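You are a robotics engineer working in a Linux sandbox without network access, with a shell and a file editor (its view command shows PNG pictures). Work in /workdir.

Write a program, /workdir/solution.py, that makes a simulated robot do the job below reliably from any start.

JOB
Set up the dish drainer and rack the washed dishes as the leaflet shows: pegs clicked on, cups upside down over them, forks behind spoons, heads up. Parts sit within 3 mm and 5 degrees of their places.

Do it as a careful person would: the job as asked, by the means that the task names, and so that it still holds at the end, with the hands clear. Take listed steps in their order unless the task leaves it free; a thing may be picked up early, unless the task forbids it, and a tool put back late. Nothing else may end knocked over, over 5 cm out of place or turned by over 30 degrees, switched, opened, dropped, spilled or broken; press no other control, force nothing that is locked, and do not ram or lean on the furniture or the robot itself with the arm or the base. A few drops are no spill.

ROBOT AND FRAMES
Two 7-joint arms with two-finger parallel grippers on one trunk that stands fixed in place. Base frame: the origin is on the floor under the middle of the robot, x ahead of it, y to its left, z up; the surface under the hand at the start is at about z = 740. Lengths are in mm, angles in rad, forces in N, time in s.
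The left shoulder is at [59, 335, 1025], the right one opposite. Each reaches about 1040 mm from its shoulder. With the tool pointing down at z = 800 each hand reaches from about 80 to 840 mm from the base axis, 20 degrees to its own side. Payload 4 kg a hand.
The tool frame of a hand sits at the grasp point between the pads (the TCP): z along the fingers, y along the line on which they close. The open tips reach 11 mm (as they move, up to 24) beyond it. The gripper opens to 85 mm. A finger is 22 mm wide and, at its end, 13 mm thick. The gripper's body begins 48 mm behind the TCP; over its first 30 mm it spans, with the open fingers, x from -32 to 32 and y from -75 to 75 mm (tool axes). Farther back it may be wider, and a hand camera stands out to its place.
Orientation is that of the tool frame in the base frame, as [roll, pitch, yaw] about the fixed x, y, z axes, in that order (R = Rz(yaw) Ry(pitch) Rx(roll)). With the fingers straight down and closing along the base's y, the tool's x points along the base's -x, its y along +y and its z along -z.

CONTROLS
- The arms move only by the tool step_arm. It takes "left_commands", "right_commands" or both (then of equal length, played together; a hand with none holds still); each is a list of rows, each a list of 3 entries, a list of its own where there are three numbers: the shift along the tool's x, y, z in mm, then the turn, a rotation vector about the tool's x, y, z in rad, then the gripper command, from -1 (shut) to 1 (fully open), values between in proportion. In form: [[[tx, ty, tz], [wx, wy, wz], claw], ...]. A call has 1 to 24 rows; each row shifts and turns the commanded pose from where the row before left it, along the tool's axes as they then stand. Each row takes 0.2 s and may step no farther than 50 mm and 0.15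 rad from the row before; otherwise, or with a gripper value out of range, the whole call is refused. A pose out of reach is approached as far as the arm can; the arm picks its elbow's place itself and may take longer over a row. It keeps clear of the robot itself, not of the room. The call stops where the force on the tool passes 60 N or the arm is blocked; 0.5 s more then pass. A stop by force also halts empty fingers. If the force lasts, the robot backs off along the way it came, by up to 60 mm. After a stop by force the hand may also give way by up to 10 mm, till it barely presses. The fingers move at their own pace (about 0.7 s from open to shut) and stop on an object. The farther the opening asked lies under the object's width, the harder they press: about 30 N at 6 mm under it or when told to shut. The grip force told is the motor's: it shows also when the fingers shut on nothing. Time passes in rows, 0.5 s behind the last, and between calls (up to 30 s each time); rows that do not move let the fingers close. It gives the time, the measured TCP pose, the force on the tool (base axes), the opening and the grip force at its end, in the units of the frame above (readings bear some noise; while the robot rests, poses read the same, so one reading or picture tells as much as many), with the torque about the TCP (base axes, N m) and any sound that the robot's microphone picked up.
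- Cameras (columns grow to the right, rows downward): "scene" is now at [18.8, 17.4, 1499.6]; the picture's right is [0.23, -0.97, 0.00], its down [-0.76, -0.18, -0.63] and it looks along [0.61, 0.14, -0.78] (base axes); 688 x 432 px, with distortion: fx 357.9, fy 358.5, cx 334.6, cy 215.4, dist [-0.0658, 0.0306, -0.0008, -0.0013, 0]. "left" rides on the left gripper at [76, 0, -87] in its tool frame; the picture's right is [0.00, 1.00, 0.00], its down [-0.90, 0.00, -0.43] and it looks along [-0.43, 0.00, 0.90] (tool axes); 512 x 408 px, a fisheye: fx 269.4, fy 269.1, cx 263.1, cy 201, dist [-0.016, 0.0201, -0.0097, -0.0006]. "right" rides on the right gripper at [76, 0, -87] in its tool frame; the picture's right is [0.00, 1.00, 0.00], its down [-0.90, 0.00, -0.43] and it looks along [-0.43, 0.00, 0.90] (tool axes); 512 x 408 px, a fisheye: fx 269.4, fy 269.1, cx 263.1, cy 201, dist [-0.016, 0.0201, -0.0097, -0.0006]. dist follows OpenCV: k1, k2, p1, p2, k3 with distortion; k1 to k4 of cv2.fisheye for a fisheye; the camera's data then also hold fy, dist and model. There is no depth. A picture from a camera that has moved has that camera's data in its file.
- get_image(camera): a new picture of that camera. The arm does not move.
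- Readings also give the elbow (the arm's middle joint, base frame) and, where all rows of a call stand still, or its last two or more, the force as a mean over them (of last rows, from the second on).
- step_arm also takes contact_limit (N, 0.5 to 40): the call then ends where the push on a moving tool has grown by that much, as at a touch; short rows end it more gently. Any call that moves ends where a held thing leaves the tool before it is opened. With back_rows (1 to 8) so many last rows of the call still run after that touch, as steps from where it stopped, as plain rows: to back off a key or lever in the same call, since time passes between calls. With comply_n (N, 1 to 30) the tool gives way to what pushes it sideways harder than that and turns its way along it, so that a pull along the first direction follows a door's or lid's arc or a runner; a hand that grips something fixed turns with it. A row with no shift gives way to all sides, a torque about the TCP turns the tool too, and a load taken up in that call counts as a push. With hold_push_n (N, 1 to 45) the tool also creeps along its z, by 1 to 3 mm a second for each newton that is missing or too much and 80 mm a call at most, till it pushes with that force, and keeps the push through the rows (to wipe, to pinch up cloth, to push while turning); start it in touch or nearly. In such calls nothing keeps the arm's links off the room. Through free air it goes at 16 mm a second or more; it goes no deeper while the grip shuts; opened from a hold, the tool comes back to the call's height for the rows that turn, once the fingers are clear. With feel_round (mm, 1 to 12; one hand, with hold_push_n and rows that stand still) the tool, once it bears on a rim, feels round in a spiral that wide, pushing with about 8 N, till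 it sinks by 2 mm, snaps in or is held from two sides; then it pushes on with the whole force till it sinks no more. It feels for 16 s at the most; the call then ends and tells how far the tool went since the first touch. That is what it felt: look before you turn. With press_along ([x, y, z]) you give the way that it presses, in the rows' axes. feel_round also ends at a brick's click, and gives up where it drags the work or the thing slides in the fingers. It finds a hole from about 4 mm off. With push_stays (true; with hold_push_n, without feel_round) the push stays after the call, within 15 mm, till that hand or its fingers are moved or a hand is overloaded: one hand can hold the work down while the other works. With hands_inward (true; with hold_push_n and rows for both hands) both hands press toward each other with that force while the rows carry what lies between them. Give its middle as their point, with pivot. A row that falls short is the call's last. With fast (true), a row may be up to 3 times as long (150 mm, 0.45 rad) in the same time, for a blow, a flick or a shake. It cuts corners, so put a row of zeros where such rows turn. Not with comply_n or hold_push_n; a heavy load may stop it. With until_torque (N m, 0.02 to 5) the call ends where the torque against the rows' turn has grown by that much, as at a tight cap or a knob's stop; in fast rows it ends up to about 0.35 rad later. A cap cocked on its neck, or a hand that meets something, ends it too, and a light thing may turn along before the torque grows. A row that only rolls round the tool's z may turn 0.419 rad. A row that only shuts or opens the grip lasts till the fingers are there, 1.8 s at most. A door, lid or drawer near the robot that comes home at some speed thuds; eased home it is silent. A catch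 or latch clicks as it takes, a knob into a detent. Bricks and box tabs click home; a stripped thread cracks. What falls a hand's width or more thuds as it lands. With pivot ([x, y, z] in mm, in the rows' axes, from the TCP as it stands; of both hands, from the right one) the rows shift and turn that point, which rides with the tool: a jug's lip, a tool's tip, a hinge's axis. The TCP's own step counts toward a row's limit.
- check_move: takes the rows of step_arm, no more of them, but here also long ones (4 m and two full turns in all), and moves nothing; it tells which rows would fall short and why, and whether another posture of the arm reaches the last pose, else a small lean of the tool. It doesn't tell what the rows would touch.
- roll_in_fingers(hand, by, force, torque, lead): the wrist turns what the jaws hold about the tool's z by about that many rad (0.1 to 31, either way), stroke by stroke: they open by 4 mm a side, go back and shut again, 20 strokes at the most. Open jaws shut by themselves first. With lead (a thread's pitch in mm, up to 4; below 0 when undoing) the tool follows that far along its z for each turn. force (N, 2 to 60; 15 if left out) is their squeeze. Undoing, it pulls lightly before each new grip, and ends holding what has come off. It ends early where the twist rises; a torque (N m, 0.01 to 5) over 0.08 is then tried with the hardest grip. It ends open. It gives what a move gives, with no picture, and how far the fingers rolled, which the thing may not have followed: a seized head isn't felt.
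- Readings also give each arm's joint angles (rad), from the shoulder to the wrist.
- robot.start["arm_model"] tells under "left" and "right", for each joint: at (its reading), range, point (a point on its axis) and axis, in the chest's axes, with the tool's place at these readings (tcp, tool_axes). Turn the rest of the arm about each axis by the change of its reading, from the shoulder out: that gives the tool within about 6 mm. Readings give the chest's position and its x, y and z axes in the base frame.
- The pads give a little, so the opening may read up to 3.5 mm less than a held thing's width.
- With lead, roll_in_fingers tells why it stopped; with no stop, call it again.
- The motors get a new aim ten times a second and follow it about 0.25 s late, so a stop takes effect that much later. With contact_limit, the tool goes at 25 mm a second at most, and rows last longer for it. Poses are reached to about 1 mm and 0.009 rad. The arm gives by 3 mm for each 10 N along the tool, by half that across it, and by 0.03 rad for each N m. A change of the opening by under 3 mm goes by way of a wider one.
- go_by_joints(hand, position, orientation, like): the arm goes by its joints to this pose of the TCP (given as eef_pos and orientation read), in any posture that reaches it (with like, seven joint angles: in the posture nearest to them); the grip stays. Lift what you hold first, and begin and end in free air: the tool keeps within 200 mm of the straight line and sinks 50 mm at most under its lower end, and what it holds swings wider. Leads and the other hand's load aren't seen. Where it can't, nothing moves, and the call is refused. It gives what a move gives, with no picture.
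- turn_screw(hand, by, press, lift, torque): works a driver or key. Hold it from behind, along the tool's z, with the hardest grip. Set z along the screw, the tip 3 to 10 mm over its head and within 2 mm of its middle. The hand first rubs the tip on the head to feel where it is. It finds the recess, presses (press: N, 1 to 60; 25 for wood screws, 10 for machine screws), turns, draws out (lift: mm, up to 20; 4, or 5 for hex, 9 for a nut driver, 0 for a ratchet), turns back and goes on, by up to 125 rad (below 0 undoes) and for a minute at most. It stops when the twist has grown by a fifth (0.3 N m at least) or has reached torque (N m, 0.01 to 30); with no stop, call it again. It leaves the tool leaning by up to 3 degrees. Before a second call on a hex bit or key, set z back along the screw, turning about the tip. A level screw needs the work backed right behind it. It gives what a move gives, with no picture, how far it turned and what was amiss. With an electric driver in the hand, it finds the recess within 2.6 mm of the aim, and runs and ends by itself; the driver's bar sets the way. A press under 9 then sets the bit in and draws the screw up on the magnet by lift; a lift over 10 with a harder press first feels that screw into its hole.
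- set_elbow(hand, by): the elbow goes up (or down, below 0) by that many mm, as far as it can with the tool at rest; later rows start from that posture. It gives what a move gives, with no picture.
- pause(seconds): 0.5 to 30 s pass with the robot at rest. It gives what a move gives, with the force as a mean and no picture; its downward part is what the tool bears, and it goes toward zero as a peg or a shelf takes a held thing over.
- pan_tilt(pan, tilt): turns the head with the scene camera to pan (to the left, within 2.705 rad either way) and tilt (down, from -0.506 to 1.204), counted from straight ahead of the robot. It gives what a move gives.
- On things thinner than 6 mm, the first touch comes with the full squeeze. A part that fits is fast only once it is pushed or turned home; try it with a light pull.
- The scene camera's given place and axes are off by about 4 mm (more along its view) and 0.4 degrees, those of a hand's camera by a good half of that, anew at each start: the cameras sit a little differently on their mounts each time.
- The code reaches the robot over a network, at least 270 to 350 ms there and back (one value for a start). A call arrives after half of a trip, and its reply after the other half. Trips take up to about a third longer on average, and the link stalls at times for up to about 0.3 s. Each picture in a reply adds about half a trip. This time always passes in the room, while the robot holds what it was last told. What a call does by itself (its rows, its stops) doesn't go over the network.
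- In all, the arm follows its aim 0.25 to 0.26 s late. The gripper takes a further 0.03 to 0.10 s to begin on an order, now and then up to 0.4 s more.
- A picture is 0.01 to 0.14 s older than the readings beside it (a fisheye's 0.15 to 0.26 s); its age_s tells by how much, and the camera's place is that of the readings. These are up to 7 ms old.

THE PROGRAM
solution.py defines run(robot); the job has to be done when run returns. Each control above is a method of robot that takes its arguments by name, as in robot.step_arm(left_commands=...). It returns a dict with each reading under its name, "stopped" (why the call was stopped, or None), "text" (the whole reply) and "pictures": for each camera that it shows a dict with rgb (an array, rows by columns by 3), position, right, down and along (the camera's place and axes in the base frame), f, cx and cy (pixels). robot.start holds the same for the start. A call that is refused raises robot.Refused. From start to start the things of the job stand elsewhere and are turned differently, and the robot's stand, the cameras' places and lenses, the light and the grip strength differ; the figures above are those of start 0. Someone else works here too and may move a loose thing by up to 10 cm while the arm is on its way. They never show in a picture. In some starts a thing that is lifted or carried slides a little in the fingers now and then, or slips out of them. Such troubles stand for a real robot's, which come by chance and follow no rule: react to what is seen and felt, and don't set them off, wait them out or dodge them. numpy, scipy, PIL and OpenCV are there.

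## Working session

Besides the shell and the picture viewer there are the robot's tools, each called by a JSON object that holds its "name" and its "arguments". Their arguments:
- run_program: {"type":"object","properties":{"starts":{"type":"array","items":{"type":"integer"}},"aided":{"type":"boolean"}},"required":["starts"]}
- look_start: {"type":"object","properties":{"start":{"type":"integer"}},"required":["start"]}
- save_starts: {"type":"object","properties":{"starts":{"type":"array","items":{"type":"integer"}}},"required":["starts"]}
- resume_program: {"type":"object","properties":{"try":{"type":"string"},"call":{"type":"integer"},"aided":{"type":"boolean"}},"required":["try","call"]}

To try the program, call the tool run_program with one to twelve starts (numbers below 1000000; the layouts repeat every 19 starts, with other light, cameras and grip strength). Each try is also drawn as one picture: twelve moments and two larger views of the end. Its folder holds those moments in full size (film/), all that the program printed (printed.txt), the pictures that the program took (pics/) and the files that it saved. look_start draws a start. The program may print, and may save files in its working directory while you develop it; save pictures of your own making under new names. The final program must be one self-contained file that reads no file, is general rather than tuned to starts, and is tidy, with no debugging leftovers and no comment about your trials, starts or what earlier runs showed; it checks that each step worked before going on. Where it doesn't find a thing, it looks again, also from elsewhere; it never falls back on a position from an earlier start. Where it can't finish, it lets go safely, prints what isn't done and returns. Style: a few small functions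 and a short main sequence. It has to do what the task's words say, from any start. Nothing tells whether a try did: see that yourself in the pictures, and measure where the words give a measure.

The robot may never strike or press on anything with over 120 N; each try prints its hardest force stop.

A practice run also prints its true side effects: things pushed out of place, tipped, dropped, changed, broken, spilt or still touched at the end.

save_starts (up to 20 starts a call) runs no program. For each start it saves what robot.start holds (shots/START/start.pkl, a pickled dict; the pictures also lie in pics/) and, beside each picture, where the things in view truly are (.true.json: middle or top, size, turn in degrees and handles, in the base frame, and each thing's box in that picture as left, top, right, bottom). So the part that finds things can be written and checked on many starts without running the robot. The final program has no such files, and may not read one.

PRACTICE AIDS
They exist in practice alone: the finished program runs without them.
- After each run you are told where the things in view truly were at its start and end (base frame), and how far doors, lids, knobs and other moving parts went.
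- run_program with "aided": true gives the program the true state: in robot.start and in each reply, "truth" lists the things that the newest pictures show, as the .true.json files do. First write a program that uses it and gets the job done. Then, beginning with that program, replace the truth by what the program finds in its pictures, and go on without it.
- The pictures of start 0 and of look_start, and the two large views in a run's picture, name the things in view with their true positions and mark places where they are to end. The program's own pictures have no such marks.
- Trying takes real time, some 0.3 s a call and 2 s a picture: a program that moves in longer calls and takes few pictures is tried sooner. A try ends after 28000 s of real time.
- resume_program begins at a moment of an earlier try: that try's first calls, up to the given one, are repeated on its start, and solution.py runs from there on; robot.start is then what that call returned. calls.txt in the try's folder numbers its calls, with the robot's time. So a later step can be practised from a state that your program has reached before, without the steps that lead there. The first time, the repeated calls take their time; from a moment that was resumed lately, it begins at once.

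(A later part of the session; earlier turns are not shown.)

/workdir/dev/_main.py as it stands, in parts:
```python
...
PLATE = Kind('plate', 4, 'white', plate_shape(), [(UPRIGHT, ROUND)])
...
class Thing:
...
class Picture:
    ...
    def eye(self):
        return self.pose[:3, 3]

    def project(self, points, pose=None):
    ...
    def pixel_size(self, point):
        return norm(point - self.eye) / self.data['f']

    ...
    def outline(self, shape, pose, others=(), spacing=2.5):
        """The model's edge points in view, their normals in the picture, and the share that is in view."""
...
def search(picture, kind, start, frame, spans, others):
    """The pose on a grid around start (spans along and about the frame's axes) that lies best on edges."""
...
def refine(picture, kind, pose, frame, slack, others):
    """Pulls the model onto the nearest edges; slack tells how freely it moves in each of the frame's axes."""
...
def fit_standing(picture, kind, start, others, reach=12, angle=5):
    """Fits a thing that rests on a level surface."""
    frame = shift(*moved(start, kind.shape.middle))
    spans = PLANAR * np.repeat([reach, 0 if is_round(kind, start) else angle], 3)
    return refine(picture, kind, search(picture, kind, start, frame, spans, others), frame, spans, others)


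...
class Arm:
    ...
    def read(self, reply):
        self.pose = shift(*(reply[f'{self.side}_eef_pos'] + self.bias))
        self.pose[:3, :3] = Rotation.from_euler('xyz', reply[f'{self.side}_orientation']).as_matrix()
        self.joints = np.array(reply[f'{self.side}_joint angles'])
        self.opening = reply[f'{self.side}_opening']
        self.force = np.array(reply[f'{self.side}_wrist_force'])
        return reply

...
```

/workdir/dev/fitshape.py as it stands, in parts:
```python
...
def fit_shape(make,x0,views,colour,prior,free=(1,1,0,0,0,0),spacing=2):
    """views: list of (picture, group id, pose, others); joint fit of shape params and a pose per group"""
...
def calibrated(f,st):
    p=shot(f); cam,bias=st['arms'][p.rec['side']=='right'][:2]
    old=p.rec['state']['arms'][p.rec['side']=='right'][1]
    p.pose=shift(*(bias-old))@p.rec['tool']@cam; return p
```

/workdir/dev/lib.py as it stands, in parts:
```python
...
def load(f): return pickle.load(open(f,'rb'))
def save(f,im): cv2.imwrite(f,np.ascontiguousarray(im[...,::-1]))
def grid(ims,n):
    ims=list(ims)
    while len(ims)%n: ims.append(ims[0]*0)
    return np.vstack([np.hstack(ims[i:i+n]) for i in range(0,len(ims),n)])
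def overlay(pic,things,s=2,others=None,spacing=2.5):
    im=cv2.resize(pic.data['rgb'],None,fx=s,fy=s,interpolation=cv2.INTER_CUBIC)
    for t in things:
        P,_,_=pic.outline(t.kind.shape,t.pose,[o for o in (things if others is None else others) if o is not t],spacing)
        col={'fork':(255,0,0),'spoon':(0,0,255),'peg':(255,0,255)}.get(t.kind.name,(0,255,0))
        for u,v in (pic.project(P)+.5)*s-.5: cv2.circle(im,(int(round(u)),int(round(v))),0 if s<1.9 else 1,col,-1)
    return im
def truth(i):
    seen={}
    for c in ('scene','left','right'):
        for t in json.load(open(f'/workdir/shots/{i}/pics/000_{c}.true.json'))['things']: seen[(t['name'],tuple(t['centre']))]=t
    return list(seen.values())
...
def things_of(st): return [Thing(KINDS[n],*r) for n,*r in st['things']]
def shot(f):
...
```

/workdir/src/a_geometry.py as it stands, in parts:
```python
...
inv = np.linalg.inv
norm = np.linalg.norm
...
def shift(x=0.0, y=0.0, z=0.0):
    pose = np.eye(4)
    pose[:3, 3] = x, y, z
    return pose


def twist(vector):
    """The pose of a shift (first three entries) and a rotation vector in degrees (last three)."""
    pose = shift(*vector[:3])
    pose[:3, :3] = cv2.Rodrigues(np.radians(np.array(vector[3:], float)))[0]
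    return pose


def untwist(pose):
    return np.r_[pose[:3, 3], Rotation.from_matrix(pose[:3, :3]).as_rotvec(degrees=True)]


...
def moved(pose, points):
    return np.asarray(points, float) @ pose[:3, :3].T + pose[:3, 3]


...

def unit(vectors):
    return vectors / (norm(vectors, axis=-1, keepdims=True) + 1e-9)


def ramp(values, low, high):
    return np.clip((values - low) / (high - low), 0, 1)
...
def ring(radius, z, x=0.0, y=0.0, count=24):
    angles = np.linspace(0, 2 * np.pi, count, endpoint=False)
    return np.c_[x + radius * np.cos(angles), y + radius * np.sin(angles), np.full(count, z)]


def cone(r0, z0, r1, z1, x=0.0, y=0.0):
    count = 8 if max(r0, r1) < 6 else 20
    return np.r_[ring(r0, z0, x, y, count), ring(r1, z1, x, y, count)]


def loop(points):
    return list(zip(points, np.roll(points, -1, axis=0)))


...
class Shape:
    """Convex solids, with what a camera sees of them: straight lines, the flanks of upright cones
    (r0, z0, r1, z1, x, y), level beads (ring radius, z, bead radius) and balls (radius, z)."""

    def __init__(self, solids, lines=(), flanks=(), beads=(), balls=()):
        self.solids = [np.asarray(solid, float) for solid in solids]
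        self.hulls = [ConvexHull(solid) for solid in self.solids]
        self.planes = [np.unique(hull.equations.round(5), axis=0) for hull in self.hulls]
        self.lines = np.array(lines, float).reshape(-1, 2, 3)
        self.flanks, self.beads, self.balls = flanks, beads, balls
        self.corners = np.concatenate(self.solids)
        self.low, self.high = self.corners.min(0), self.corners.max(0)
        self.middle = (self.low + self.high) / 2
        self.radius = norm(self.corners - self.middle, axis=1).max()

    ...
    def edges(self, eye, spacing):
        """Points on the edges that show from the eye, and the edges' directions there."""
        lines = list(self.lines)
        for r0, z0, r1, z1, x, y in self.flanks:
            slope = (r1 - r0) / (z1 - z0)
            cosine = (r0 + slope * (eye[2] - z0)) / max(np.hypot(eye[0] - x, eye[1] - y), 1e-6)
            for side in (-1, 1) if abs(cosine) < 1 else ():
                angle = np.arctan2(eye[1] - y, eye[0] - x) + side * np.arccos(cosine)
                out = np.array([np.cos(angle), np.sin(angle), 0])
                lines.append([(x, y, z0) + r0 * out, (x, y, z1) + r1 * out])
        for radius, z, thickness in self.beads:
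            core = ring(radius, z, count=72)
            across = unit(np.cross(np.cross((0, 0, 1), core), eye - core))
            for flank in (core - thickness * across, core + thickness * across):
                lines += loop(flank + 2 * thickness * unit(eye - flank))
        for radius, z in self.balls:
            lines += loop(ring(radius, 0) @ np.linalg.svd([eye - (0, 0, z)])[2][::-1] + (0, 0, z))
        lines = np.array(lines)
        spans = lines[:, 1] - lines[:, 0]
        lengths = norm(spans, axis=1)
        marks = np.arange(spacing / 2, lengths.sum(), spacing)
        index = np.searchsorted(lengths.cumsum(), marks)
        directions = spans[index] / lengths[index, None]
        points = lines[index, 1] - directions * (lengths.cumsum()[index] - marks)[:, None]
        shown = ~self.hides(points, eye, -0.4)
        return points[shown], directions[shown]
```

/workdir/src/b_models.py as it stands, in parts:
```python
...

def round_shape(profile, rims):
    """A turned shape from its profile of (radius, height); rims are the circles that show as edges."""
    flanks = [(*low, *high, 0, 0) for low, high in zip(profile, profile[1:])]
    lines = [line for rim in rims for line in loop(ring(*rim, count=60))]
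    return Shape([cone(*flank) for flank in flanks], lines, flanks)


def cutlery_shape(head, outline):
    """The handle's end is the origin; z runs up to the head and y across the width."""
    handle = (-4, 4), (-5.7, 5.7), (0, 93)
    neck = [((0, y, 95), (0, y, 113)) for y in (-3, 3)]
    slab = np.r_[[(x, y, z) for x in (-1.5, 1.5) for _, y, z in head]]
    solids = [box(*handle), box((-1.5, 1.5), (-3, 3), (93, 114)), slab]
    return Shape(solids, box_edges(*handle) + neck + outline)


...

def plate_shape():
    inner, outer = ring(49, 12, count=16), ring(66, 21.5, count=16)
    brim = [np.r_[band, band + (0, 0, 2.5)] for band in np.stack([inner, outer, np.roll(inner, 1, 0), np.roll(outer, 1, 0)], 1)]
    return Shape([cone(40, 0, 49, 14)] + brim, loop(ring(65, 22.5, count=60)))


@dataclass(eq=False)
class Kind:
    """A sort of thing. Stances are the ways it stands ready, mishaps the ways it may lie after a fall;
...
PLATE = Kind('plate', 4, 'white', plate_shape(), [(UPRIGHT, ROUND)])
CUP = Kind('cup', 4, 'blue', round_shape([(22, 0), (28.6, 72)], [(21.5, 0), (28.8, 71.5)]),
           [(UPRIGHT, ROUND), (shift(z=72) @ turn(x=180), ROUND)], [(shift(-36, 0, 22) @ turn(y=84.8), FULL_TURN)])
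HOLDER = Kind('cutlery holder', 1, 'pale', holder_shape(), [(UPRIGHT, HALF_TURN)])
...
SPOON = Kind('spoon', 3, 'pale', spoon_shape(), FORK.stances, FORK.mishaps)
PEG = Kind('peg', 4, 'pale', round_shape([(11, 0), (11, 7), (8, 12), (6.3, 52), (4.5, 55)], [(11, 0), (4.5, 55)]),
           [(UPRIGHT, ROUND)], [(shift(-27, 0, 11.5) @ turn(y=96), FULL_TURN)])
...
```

View /workdir/out/a.png

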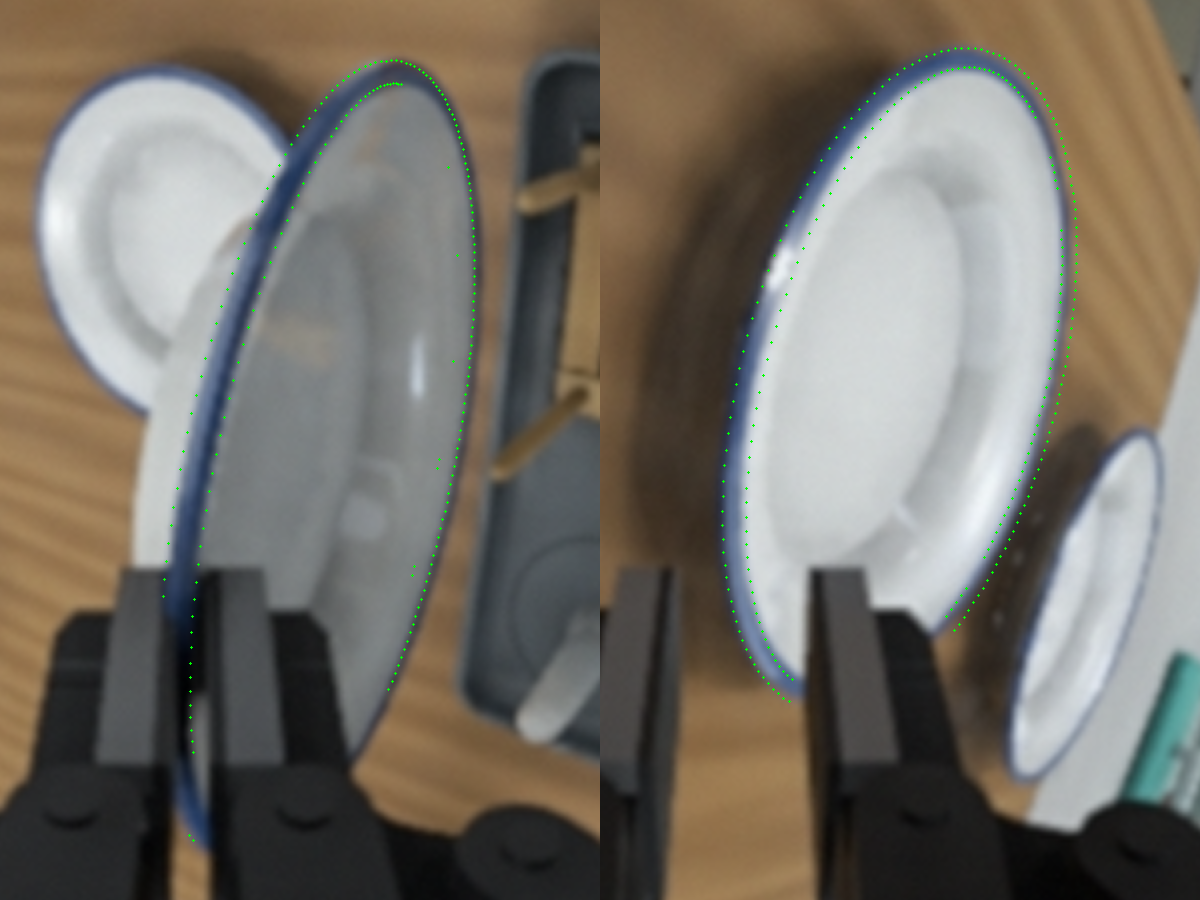

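```bash
cd /workdir && cat > /tmp/t.py <<'EOF'
import sys; sys.path.insert(0,'dev')
from fitshape import *
st=load('runs/011_start2/ck0174.pkl'); th=things_of(st)
fs=[f for f in sorted(glob.glob('runs/008_start2/p0*.pkl')+glob.glob('runs/01[01]_start2/p0*.pkl')) if load(f)['side']!='scene']
ps=[calibrated(f,st) for f in fs]
tr=[t['centre'] for t in truth(2) if t['name']=='small plate']
views=[]
for i,c in enumerate(tr):
    pose=shift(c[0],c[1],740)
    for p in ps[:-1]:
        if p.outline(PLATE.shape,pose)[2]>.4 and p.pixel_size(pose[:3,3])<1.5: views.append((p,i,pose,[]))
print(len(views))
base=Shape([cone(40,0,49,14)])
def make(x):
    import copy; s=copy.copy(base); s.lines=np.array(loop(ring(x[0],x[1],count=90))+loop(ring(x[2],x[3],count=90))); return s
x,d=fit_shape(make,[62.5,23,65,21],views,'white',np.array([2,2,2,2.]))
PLATE.shape=make(x)
p=shot('runs/011_start2/p0193.pkl'); T=p.rec['tool']
s=search(p,PLATE,T@p.held,T,np.array([6,0,6,16,0,0]),[]); f=refine(p,PLATE,s,T,np.array([4,1,4,5,.3,2]),[]); print(untwist(inv(T)@f.pose@inv(p.held)),f.match)
a=overlay(p,[Thing(PLATE,f.pose)],4,spacing=3)[350:1250,850:1450]
p=ps[-2]; b=overlay(p,[Thing(PLATE,v[2]@twist(d[v[1]])) for v in views if v[0] is p],4,spacing=3)[350:1250,900:1500]
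p=ps[-3]; c=overlay(p,[Thing(PLATE,v[2]@twist(d[v[1]])) for v in views if v[0] is p],4,spacing=3)[250:1150,700:1300]
save('out/a.png',np.hstack([a,b,c]))
EOF
python /tmp/t.py
```

```text
11
[63.07 23.34 65.4  20.28] median 0.34 {0: array([-0.1, -0.3]), 1: array([0.4, 2.8]), 2: array([-0.4,  0.2])}
[-1.04  0.89  2.92  9.46 -0.1  -1.09] 0.6799622026144767
```

View /workdir/out/a.png

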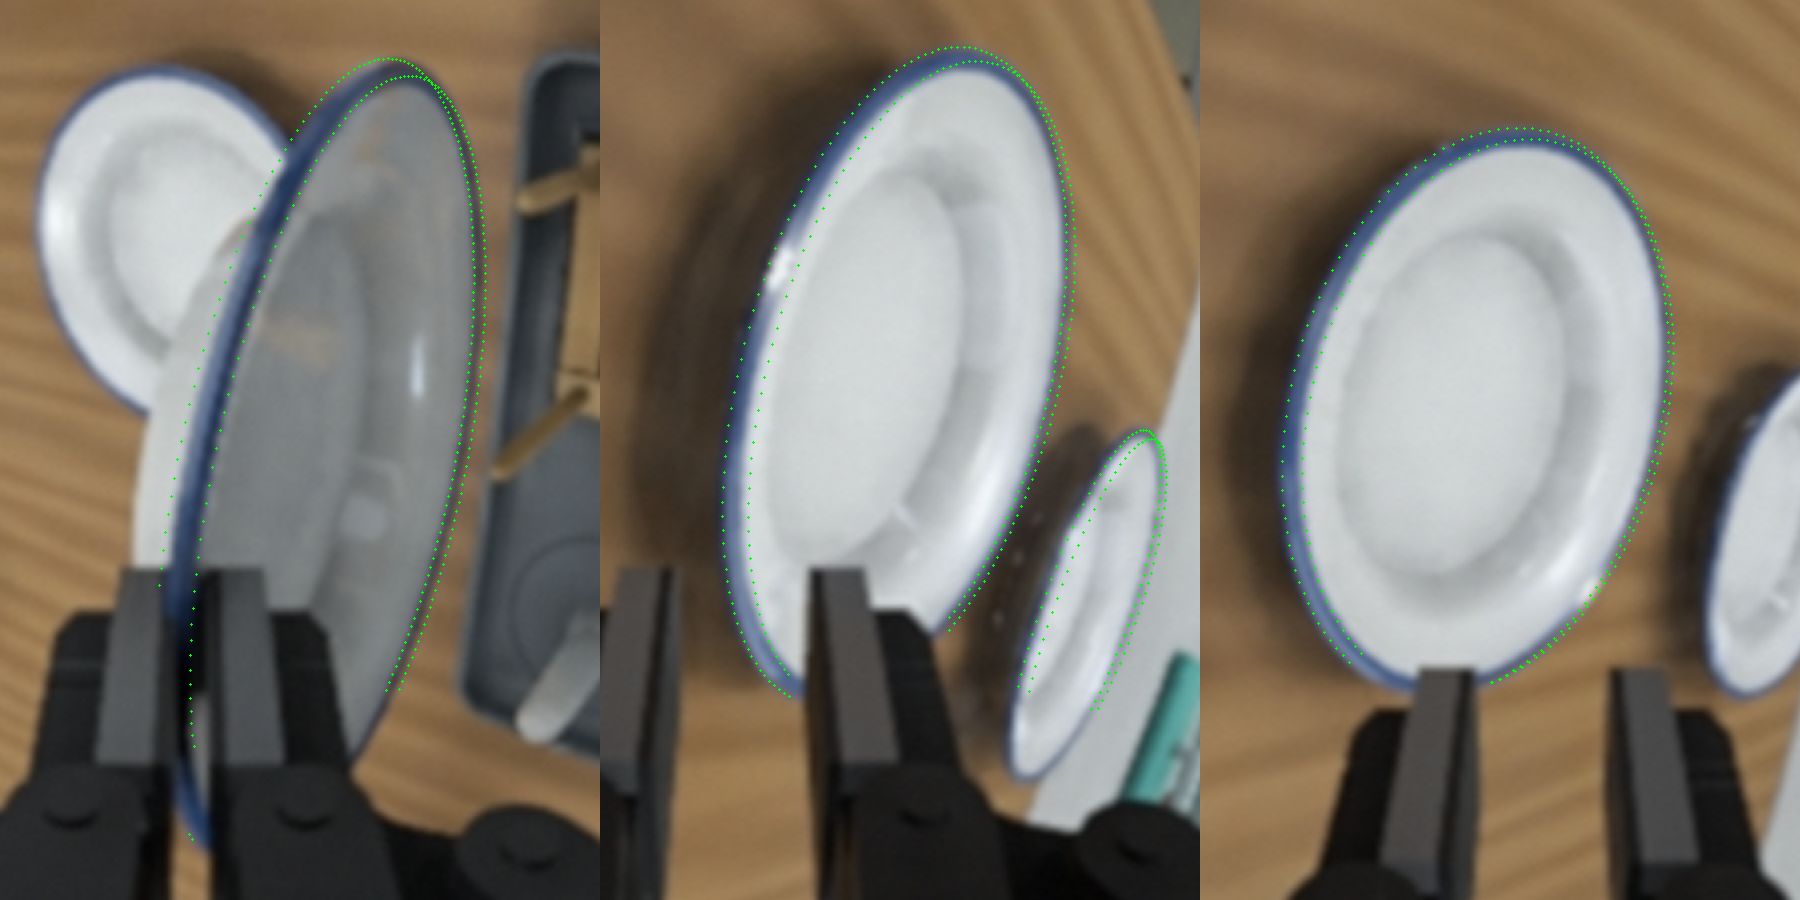

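```bash
cd /workdir && cat > /tmp/t.py <<'EOF'
import sys; sys.path.insert(0,'dev')
from fitshape import *
st=load('runs/011_start2/ck0174.pkl'); th=things_of(st)
fs=[f for f in sorted(glob.glob('runs/008_start2/p0*.pkl')+glob.glob('runs/01[01]_start2/p0*.pkl')) if load(f)['side']!='scene']
ps=[calibrated(f,st) for f in fs]
tr=[t['centre'] for t in truth(2) if t['name']=='small plate']; print(tr)
ims=[]
for f,p in zip(fs,ps):
    for i,c in enumerate(tr):
        pose=shift(c[0],c[1],740)
        if p.outline(PLATE.shape,pose)[2]>.6 and p.pixel_size(pose[:3,3])<1.9 and not (i==0 and p.load):
            r=fit_standing(p,PLATE,pose,[]); print(f[-9:],i,(r.pose[:3,3]-pose[:3,3]).round(1),round(r.match,2),round(p.pixel_size(pose[:3,3]),1))
            im=overlay(p,[Thing(PLATE,pose)],4,spacing=3); u,v=(p.project(moved(pose,(0,0,22)))*4).astype(int)
            if i: ims.append(cv2.getRectSubPix(im,(400,400),(float(u),float(v))))
save('out/a.png',grid(ims[:15],5))
EOF
python /tmp/t.py
```

```text
[[386.0, 446.0, 752.0], [427.0, 624.0, 752.0], [589.0, 395.0, 752.0], [714.0, 592.0, 752.0]]
p0006.pkl 0 [ 0.6 -3.4 -0. ] 0.86 1.7
p0006.pkl 2 [-1.  -2.6 -0. ] 0.84 1.7
p0008.pkl 0 [ 2.8 -0.9 -0. ] 0.77 1.8
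p0008.pkl 2 [-0.1 -2.  -0. ] 0.88 1.7
p0010.pkl 2 [-0.4 -2.7  0. ] 0.97 1.5
p0017.pkl 2 [-2.2 -1.7  0. ] 1.0 1.5
p0019.pkl 0 [ 0.5 -2.5  0. ] 0.78 1.8
p0019.pkl 2 [-0.7 -2.4 -0. ] 0.95 1.7
p0024.pkl 2 [-0.3 -1.3  0. ] 0.92 1.7
p0033.pkl 0 [-1.5 -2.7 -0. ] 1.0 1.1
p0035.pkl 0 [-1.1 -2.5 -0. ] 1.0 1.1
p0046.pkl 2 [-0.4 -2.6 -0. ] 0.98 1.1
p0053.pkl 2 [ 0.3 -2.4 -0. ] 1.0 1.1
p0083.pkl 2 [-1.2 -2.1 -0. ] 0.93 1.7
p0085.pkl 2 [-1.9 -1.8  0. ] 0.99 1.7
p0095.pkl 2 [-1.3 -2.4 -0. ] 0.96 1.0
p0103.pkl 2 [-0.6 -1.  -0. ] 0.99 1.0
p0120.pkl 2 [-0.7 -3.1 -0. ] 0.93 1.3
p0128.pkl 2 [-1.  -2.7 -0. ] 0.91 1.3
p0179.pkl 0 [-0.1 -2.7 -0. ] 0.99 0.9
p0179.pkl 1 [ 0.1 -3.9  0. ] 0.8 1.5
p0181.pkl 0 [ 0.5 -3.2 -0. ] 0.96 0.8
p0181.pkl 1 [ 3.  -6.7 -0. ] 0.98 1.4
p0193.pkl 2 [ 0.9 -1.8 -0. ] 0.38 1.4
```

View /workdir/out/a.png

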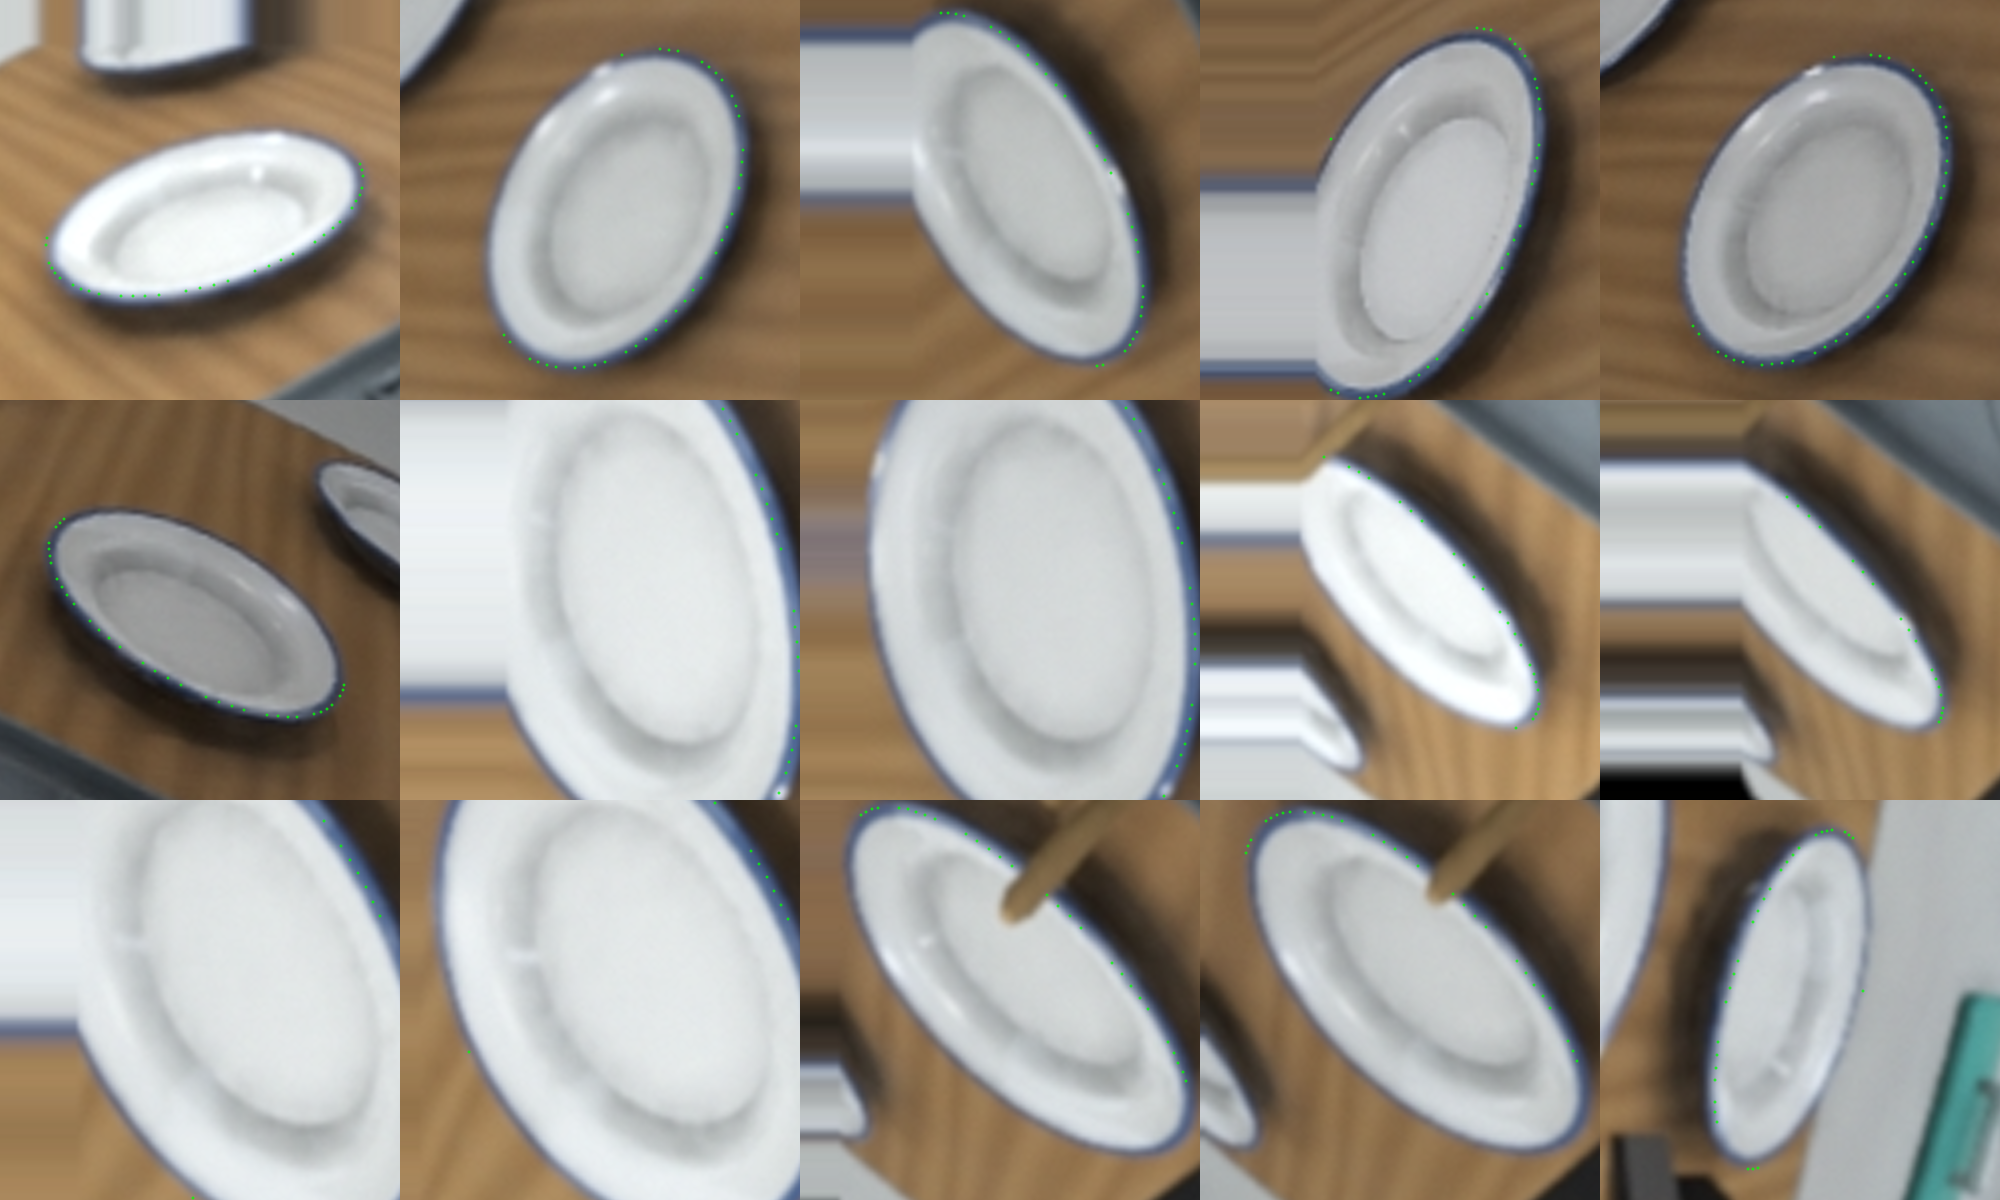

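```bash
cd /workdir && python - <<'EOF'
p='src/b_models.py'; s=open(p).read()
old=s[s.index("def plate_shape():"):s.index("@dataclass(eq=False)\nclass Kind")]
new='''def plate_shape():
    inner, outer = ring(49, 12.5, count=16), ring(65.5, 20, count=16)
    sectors = np.stack([inner, outer, np.roll(inner, 1, 0), np.roll(outer, 1, 0)], 1)
    return Shape([cone(40, 0, 49, 14)] + [np.r_[sector, sector + (0, 0, 2.5)] for sector in sectors], beads=[(64, 21.7, 1.6)])


'''
s=s.replace(old,new)
s=s.replace('''def round_shape(profile, rims):''','''def round_shape(profile, rims, **more):''').replace("return Shape([cone(*flank) for flank in flanks], lines, flanks)","return Shape([cone(*flank) for flank in flanks], lines, flanks, **more)")
open(p,'w').write(s)
EOF
cat > /tmp/t.py <<'EOF'
import sys; sys.path.insert(0,'dev')
from fitshape import *
st=load('runs/011_start2/ck0174.pkl'); th=things_of(st)
fs=[f for f in sorted(glob.glob('runs/008_start2/p0*.pkl')+glob.glob('runs/01[01]_start2/p0*.pkl')) if load(f)['side']!='scene']
ps=[calibrated(f,st) for f in fs]
tr=[t['centre'] for t in truth(2) if t['name']=='small plate']
for f,p in zip(fs,ps):
    for i,c in enumerate(tr):
        pose=shift(c[0],c[1],740)
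        if p.outline(PLATE.shape,pose)[2]>.6 and p.pixel_size(pose[:3,3])<1.6 and not (i==0 and p.load):
            r=fit_standing(p,PLATE,pose,[]); print(f[-9:-4],i,(r.pose[:3,3]-pose[:3,3])[:2].round(1),round(r.match,2),end=' | ')
print()
# pegs: on table (before any was picked) and on studs
ims=[];views=[]
for f,p in zip(fs,ps):
    for t in p.things:
        if t.kind is PEG and t is not p.load and p.pixel_size(t.middle)<.8 and p.outline(PEG.shape,t.pose,[o for o in p.things if o is not t])[2]>.8:
            pose=fit_standing(p,PEG,t.pose,[]).pose if not t.placed else t.pose
            key=tuple((pose[:2,3]/25).round().astype(int)); views.append((p,len(views),pose,[]))
print(len(views))
def make(x): return round_shape([(x[0],0),(x[0],x[1]),(x[2],x[1]+.5),(x[3],x[4]),(x[3]*.75,x[4]+x[3]*.6)],[(x[0],0)],balls=[(x[3],x[4])])
x,d=fit_shape(make,[11,7,8,6.3,48.7],views,'pale',np.array([1,2,1,1,1.]))
PEG.shape=make(x)
for p,i,pose,_ in views:
    im=overlay(p,[Thing(PEG,pose@twist(d[i]))],5,spacing=3); u,v=p.project(moved(pose,(0,0,25)))*5
    ims.append(cv2.getRectSubPix(im,(400,400),(float(u),float(v))))
save('out/a.png',grid(ims[:15],5))
EOF
python /tmp/t.py
```

```text
p0010 2 [-0.1 -0.3] 0.66 | p0017 2 [-1.1  0.2] 0.8 | p0046 2 [ 1.5 -3.9] 0.45 | p0053 2 [ 0.3 -0.3] 0.8 | p0095 2 [-0.3 -0.5] 0.75 | p0103 2 [-0.2  1. ] 0.76 | p0128 2 [-0.9 -0.1] 0.6 | p0179 0 [ 0.6 -0.9] 0.7 | p0179 1 [-0.4 -6.7] 0.6 | p0181 0 [ 0.5 -0.6] 0.6 | p0181 1 [ 4.2 -3.5] 0.51 | p0193 2 [0.3 0.7] 0.42 | 
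15
[11.01  7.17  8.35  6.59 50.48] median 0.11 {0: array([0.1, 0.1]), 1: array([ 0.5, -0. ]), 2: array([-0. ,  0.1]), 3: array([0.3, 0.2]), 4: array([0.5, 0. ]), 5: array([0., 0.]), 6: array([1.2, 0.1]), 7: array([-0. ,  0.1]), 8: array([-0. ,  0.1]), 9: array([0.1, 0.1]), 10: array([0., 0.]), 11: array([-0. ,  0.1]), 12: array([0. , 0.2]), 13: array([0.2, 0.1]), 14: array([ 1.1, -0. ])}
```

View /workdir/out/a.png

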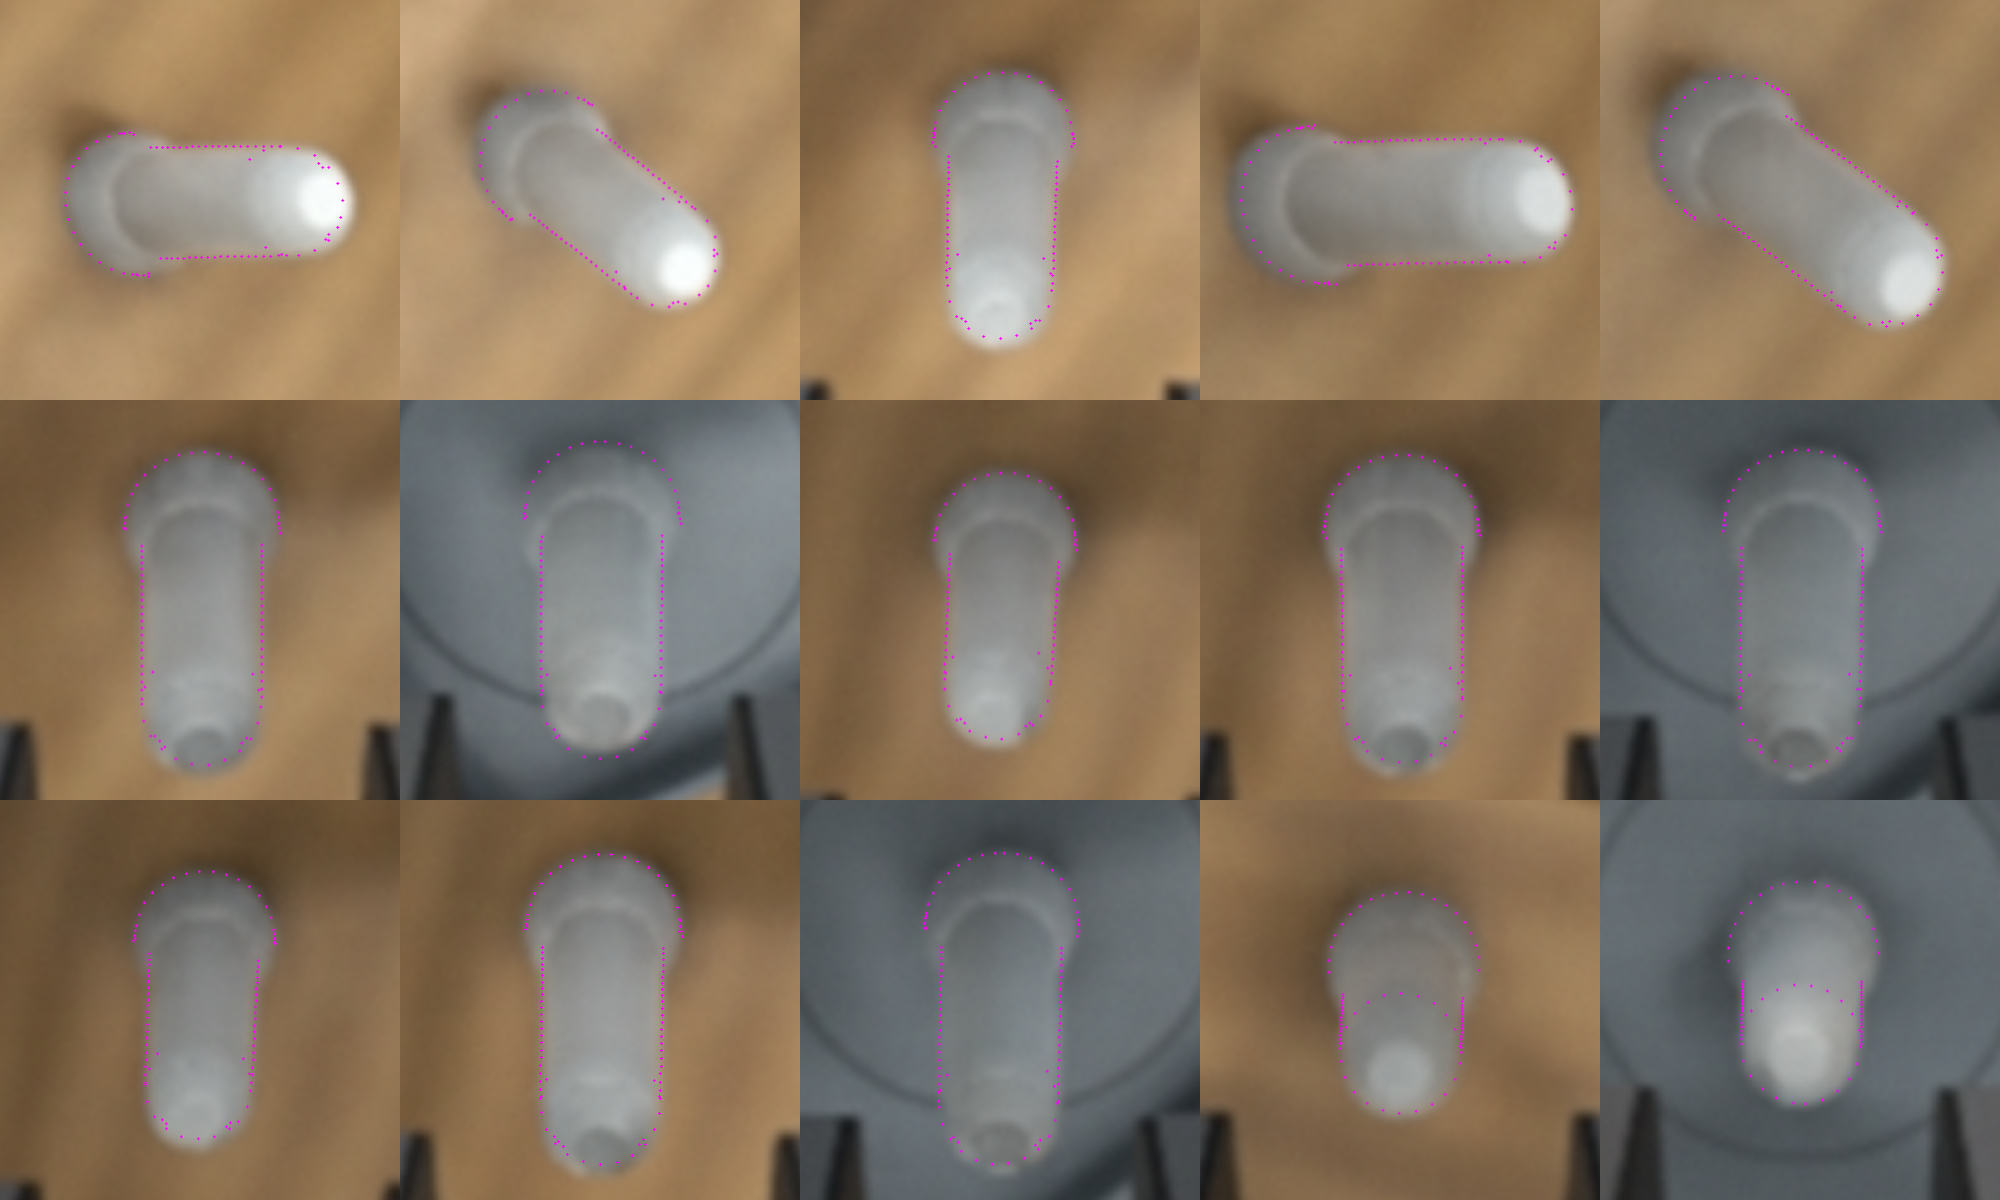

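```bash
cd /workdir && python - <<'EOF'
p='src/a_geometry.py'; s=open(p).read()
s=s.replace('''(r0, z0, r1, z1, x, y), level beads (ring radius, z, bead radius) and balls (radius, z)."""''','''(r0, z0, r1, z1, x, y), and level rims (radius, z, normals) that show where just one normal faces the eye."""''')
s=s.replace("flanks=(), beads=(), balls=()):","flanks=(), rims=()):").replace("self.flanks, self.beads, self.balls = flanks, beads, balls","self.flanks, self.rims = flanks, rims")
old=s[s.index("        for radius, z, thickness in self.beads:"):s.index("        lines = np.array(lines)\n")]
new='''        for radius, z, normals in self.rims:
            circle = ring(radius, z, count=72)
            facing = np.c_[circle[:, :2] @ eye[:2] / radius - radius, eye[2] - circle[:, 2]] @ np.transpose(normals) > 0
            lines += list(itertools.compress(loop(circle), facing.sum(1) == 1))
'''
s=s.replace(old,new)
s=s.replace('''def unit(vectors):
    return vectors / (norm(vectors, axis=-1, keepdims=True) + 1e-9)


''','')
open(p,'w').write(s)
p='src/b_models.py'; s=open(p).read()
old=s[s.index("def round_shape("):s.index("def cutlery_shape")]
new='''def round_shape(profile, circles=()):
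    """A turned shape from its profile of (radius, height); the circles show as edges besides its outline."""
    flanks = [(*low, *high, 0, 0) for low, high in zip(profile, profile[1:])]
    normals = [(0, -1)] + [(z1 - z0, r0 - r1) for r0, z0, r1, z1, _, _ in flanks] + [(0, 1)]
    rims = [(*corner, normals[i:i + 2]) for i, corner in enumerate(profile)]
    lines = [line for circle in circles for line in loop(ring(*circle, count=72))]
    return Shape([cone(*flank) for flank in flanks], lines, flanks, rims)


'''
s=s.replace(old,new)
old=s[s.index("def plate_shape():"):s.index("@dataclass(eq=False)\nclass Kind")]
new='''def plate_shape():
    inner, outer = ring(49, 12.5, count=16), ring(65.5, 20.3, count=16)
    sectors = np.stack([inner, outer, np.roll(inner, 1, 0), np.roll(outer, 1, 0)], 1)
    solids = [cone(40, 0, 49, 14)] + [np.r_[sector, sector + (0, 0, 1.5)] for sector in sectors]
    return Shape(solids, loop(ring(62.7, 23.3, count=72)), rims=[(65.3, 20.3, [(0.45, -0.89)])])


'''
s=s.replace(old,new)
s=s.replace("round_shape([(22, 0), (28.6, 72)], [(21.5, 0), (28.8, 71.5)])","round_shape([(22, 0), (28.6, 72)], [(26.5, 72)])")
s=s.replace("round_shape([(11, 0), (11, 7), (8, 12), (6.3, 52), (4.5, 55)], [(11, 0), (4.5, 55)])","round_shape([(11, 0), (11, 11), (8.3, 12), (6.5, 51), (4.5, 56)])")
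open(p,'w').write(s)
EOF
cat > /tmp/t.py <<'EOF'
import sys; sys.path.insert(0,'dev')
from fitshape import *
st=load('runs/011_start2/ck0174.pkl'); th=things_of(st)
fs=[f for f in sorted(glob.glob('runs/008_start2/p0*.pkl')+glob.glob('runs/01[01]_start2/p0*.pkl')) if load(f)['side']!='scene']
ps=[calibrated(f,st) for f in fs]
tr=[t['centre'] for t in truth(2) if t['name']=='small plate']
views=[]
for f,p in zip(fs,ps):
    for i,c in enumerate(tr):
        pose=shift(c[0],c[1],740)
        if p.outline(PLATE.shape,pose)[2]>.6 and p.pixel_size(pose[:3,3])<1.6 and not (i==0 and p.load):
            r=fit_standing(p,PLATE,pose,[]); print(f[-9:-4],i,(r.pose[:3,3]-pose[:3,3])[:2].round(1),round(r.match,2),end=' | '); views.append((p,i,pose,[]))
print()
import copy
def make(x): s=copy.copy(PLATE.shape); s.lines=np.array(loop(ring(*x,count=72))); return s
fit_shape(make,[62.7,23.3],views[:-1],'white',np.array([1,1.]))
ims=[];views=[]
for f,p in zip(fs,ps):
    for t in p.things:
        if t.kind is PEG and t is not p.load and p.pixel_size(t.middle)<.8 and p.outline(PEG.shape,t.pose,[o for o in p.things if o is not t])[2]>.7:
            pose=fit_standing(p,PEG,t.pose,[]).pose if not t.placed else t.pose
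            views.append((p,len(views),pose,[]))
def make(x): return round_shape([(x[0],0),(x[0],x[1]),(x[2],x[1]+1),(x[3],x[4]),(x[5],x[6])])
x,d=fit_shape(make,[11,11,8.3,6.5,51,4.5,57],views,'pale',np.array([1,2,1,1,2.,1,2]))
PEG.shape=make(x)
for p,i,pose,_ in views[::3]:
    im=overlay(p,[Thing(PEG,pose@twist(d[i]))],5,spacing=3); u,v=p.project(moved(pose,(0,0,25)))*5
    ims.append(cv2.getRectSubPix(im,(400,400),(float(u),float(v))))
tr=[t['centre'] for t in truth(2) if t['name']=='juice cup']
cups=[shift(c[0],c[1],740)@CUP.stances[i%2][0] for i,c in enumerate(tr)]
views=[]
for f,p in zip(fs,ps):
    for i,pose in enumerate(cups):
        oth=[Thing(CUP,c) for c in cups if c is not pose]+[t for t in p.things if t.kind in(HOLDER,)]
        if p.outline(CUP.shape,pose,oth)[2]>.5 and p.pixel_size(pose[:3,3])<1.35: views.append((p,i,pose,oth))
print(len(views))
def make(x): return round_shape([(x[0],0),(x[1],x[2])],[(x[3],x[2])])
x,d=fit_shape(make,[22,28.6,72,26.5],views,'blue',np.array([1,1,.5,1]))
CUP.shape=make(x)
for p,i,pose,oth in sorted(views,key=lambda v:v[0].pixel_size(v[2][:3,3]))[:10]:
    im=overlay(p,[Thing(CUP,pose@twist(d[i]))],4,others=oth,spacing=3); u,v=p.project(moved(pose,(0,0,36)))*4
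    ims.append(cv2.getRectSubPix(im,(400,400),(float(u),float(v))))
save('out/a.png',grid(ims[:15],5))
EOF
python /tmp/t.py
```

```text
p0010 2 [ 1.  -5.2] 0.97 | p0017 2 [-2.9 -5. ] 0.86 | p0046 2 [ 0.  -6.1] 0.8 | p0053 2 [ 0.  -5.7] 0.74 | p0095 2 [-2.4 -5.6] 0.86 | p0103 2 [-1.8 -4.1] 0.74 | p0128 2 [-0.6 -6.3] 0.9 | p0179 0 [-1.2 -5.9] 0.8 | p0179 1 [-0.7 -9.3] 0.9 | p0181 0 [ 0.7 -7. ] 0.93 | p0181 1 [  2.6 -14.2] 0.64 | p0193 2 [ 1.8 -1.7] 0.49 | 
[61.86 20.48] median 0.28 {0: array([0.1, 0.5]), 1: array([0.2, 1. ]), 2: array([-0.3,  1.1])}
[10.75 11.61  8.53  6.32 51.72  5.9  56.21] median 0.15 {0: array([1.1, 0.9]), 1: array([1.4, 0. ]), 2: array([ 0.6, -1.1]), 3: array([0.4, 0.3]), 4: array([1.6, 0. ]), 5: array([ 0.3, -0.4]), 6: array([ 0.4, -0.1]), 7: array([ 0.2, -0.6]), 8: array([ 0.1, -0.3]), 9: array([0.3, 0.1]), 10: array([ 0.2, -0.8]), 11: array([ 0.1, -0.4]), 12: array([0.4, 0. ]), 13: array([-0.3,  0. ]), 14: array([1. , 0.1])}
4
[22.58 28.99 71.62 25.81] median 0.23 {0: array([ 0.8, -0.1]), 3: array([0.3, 0.7])}
```

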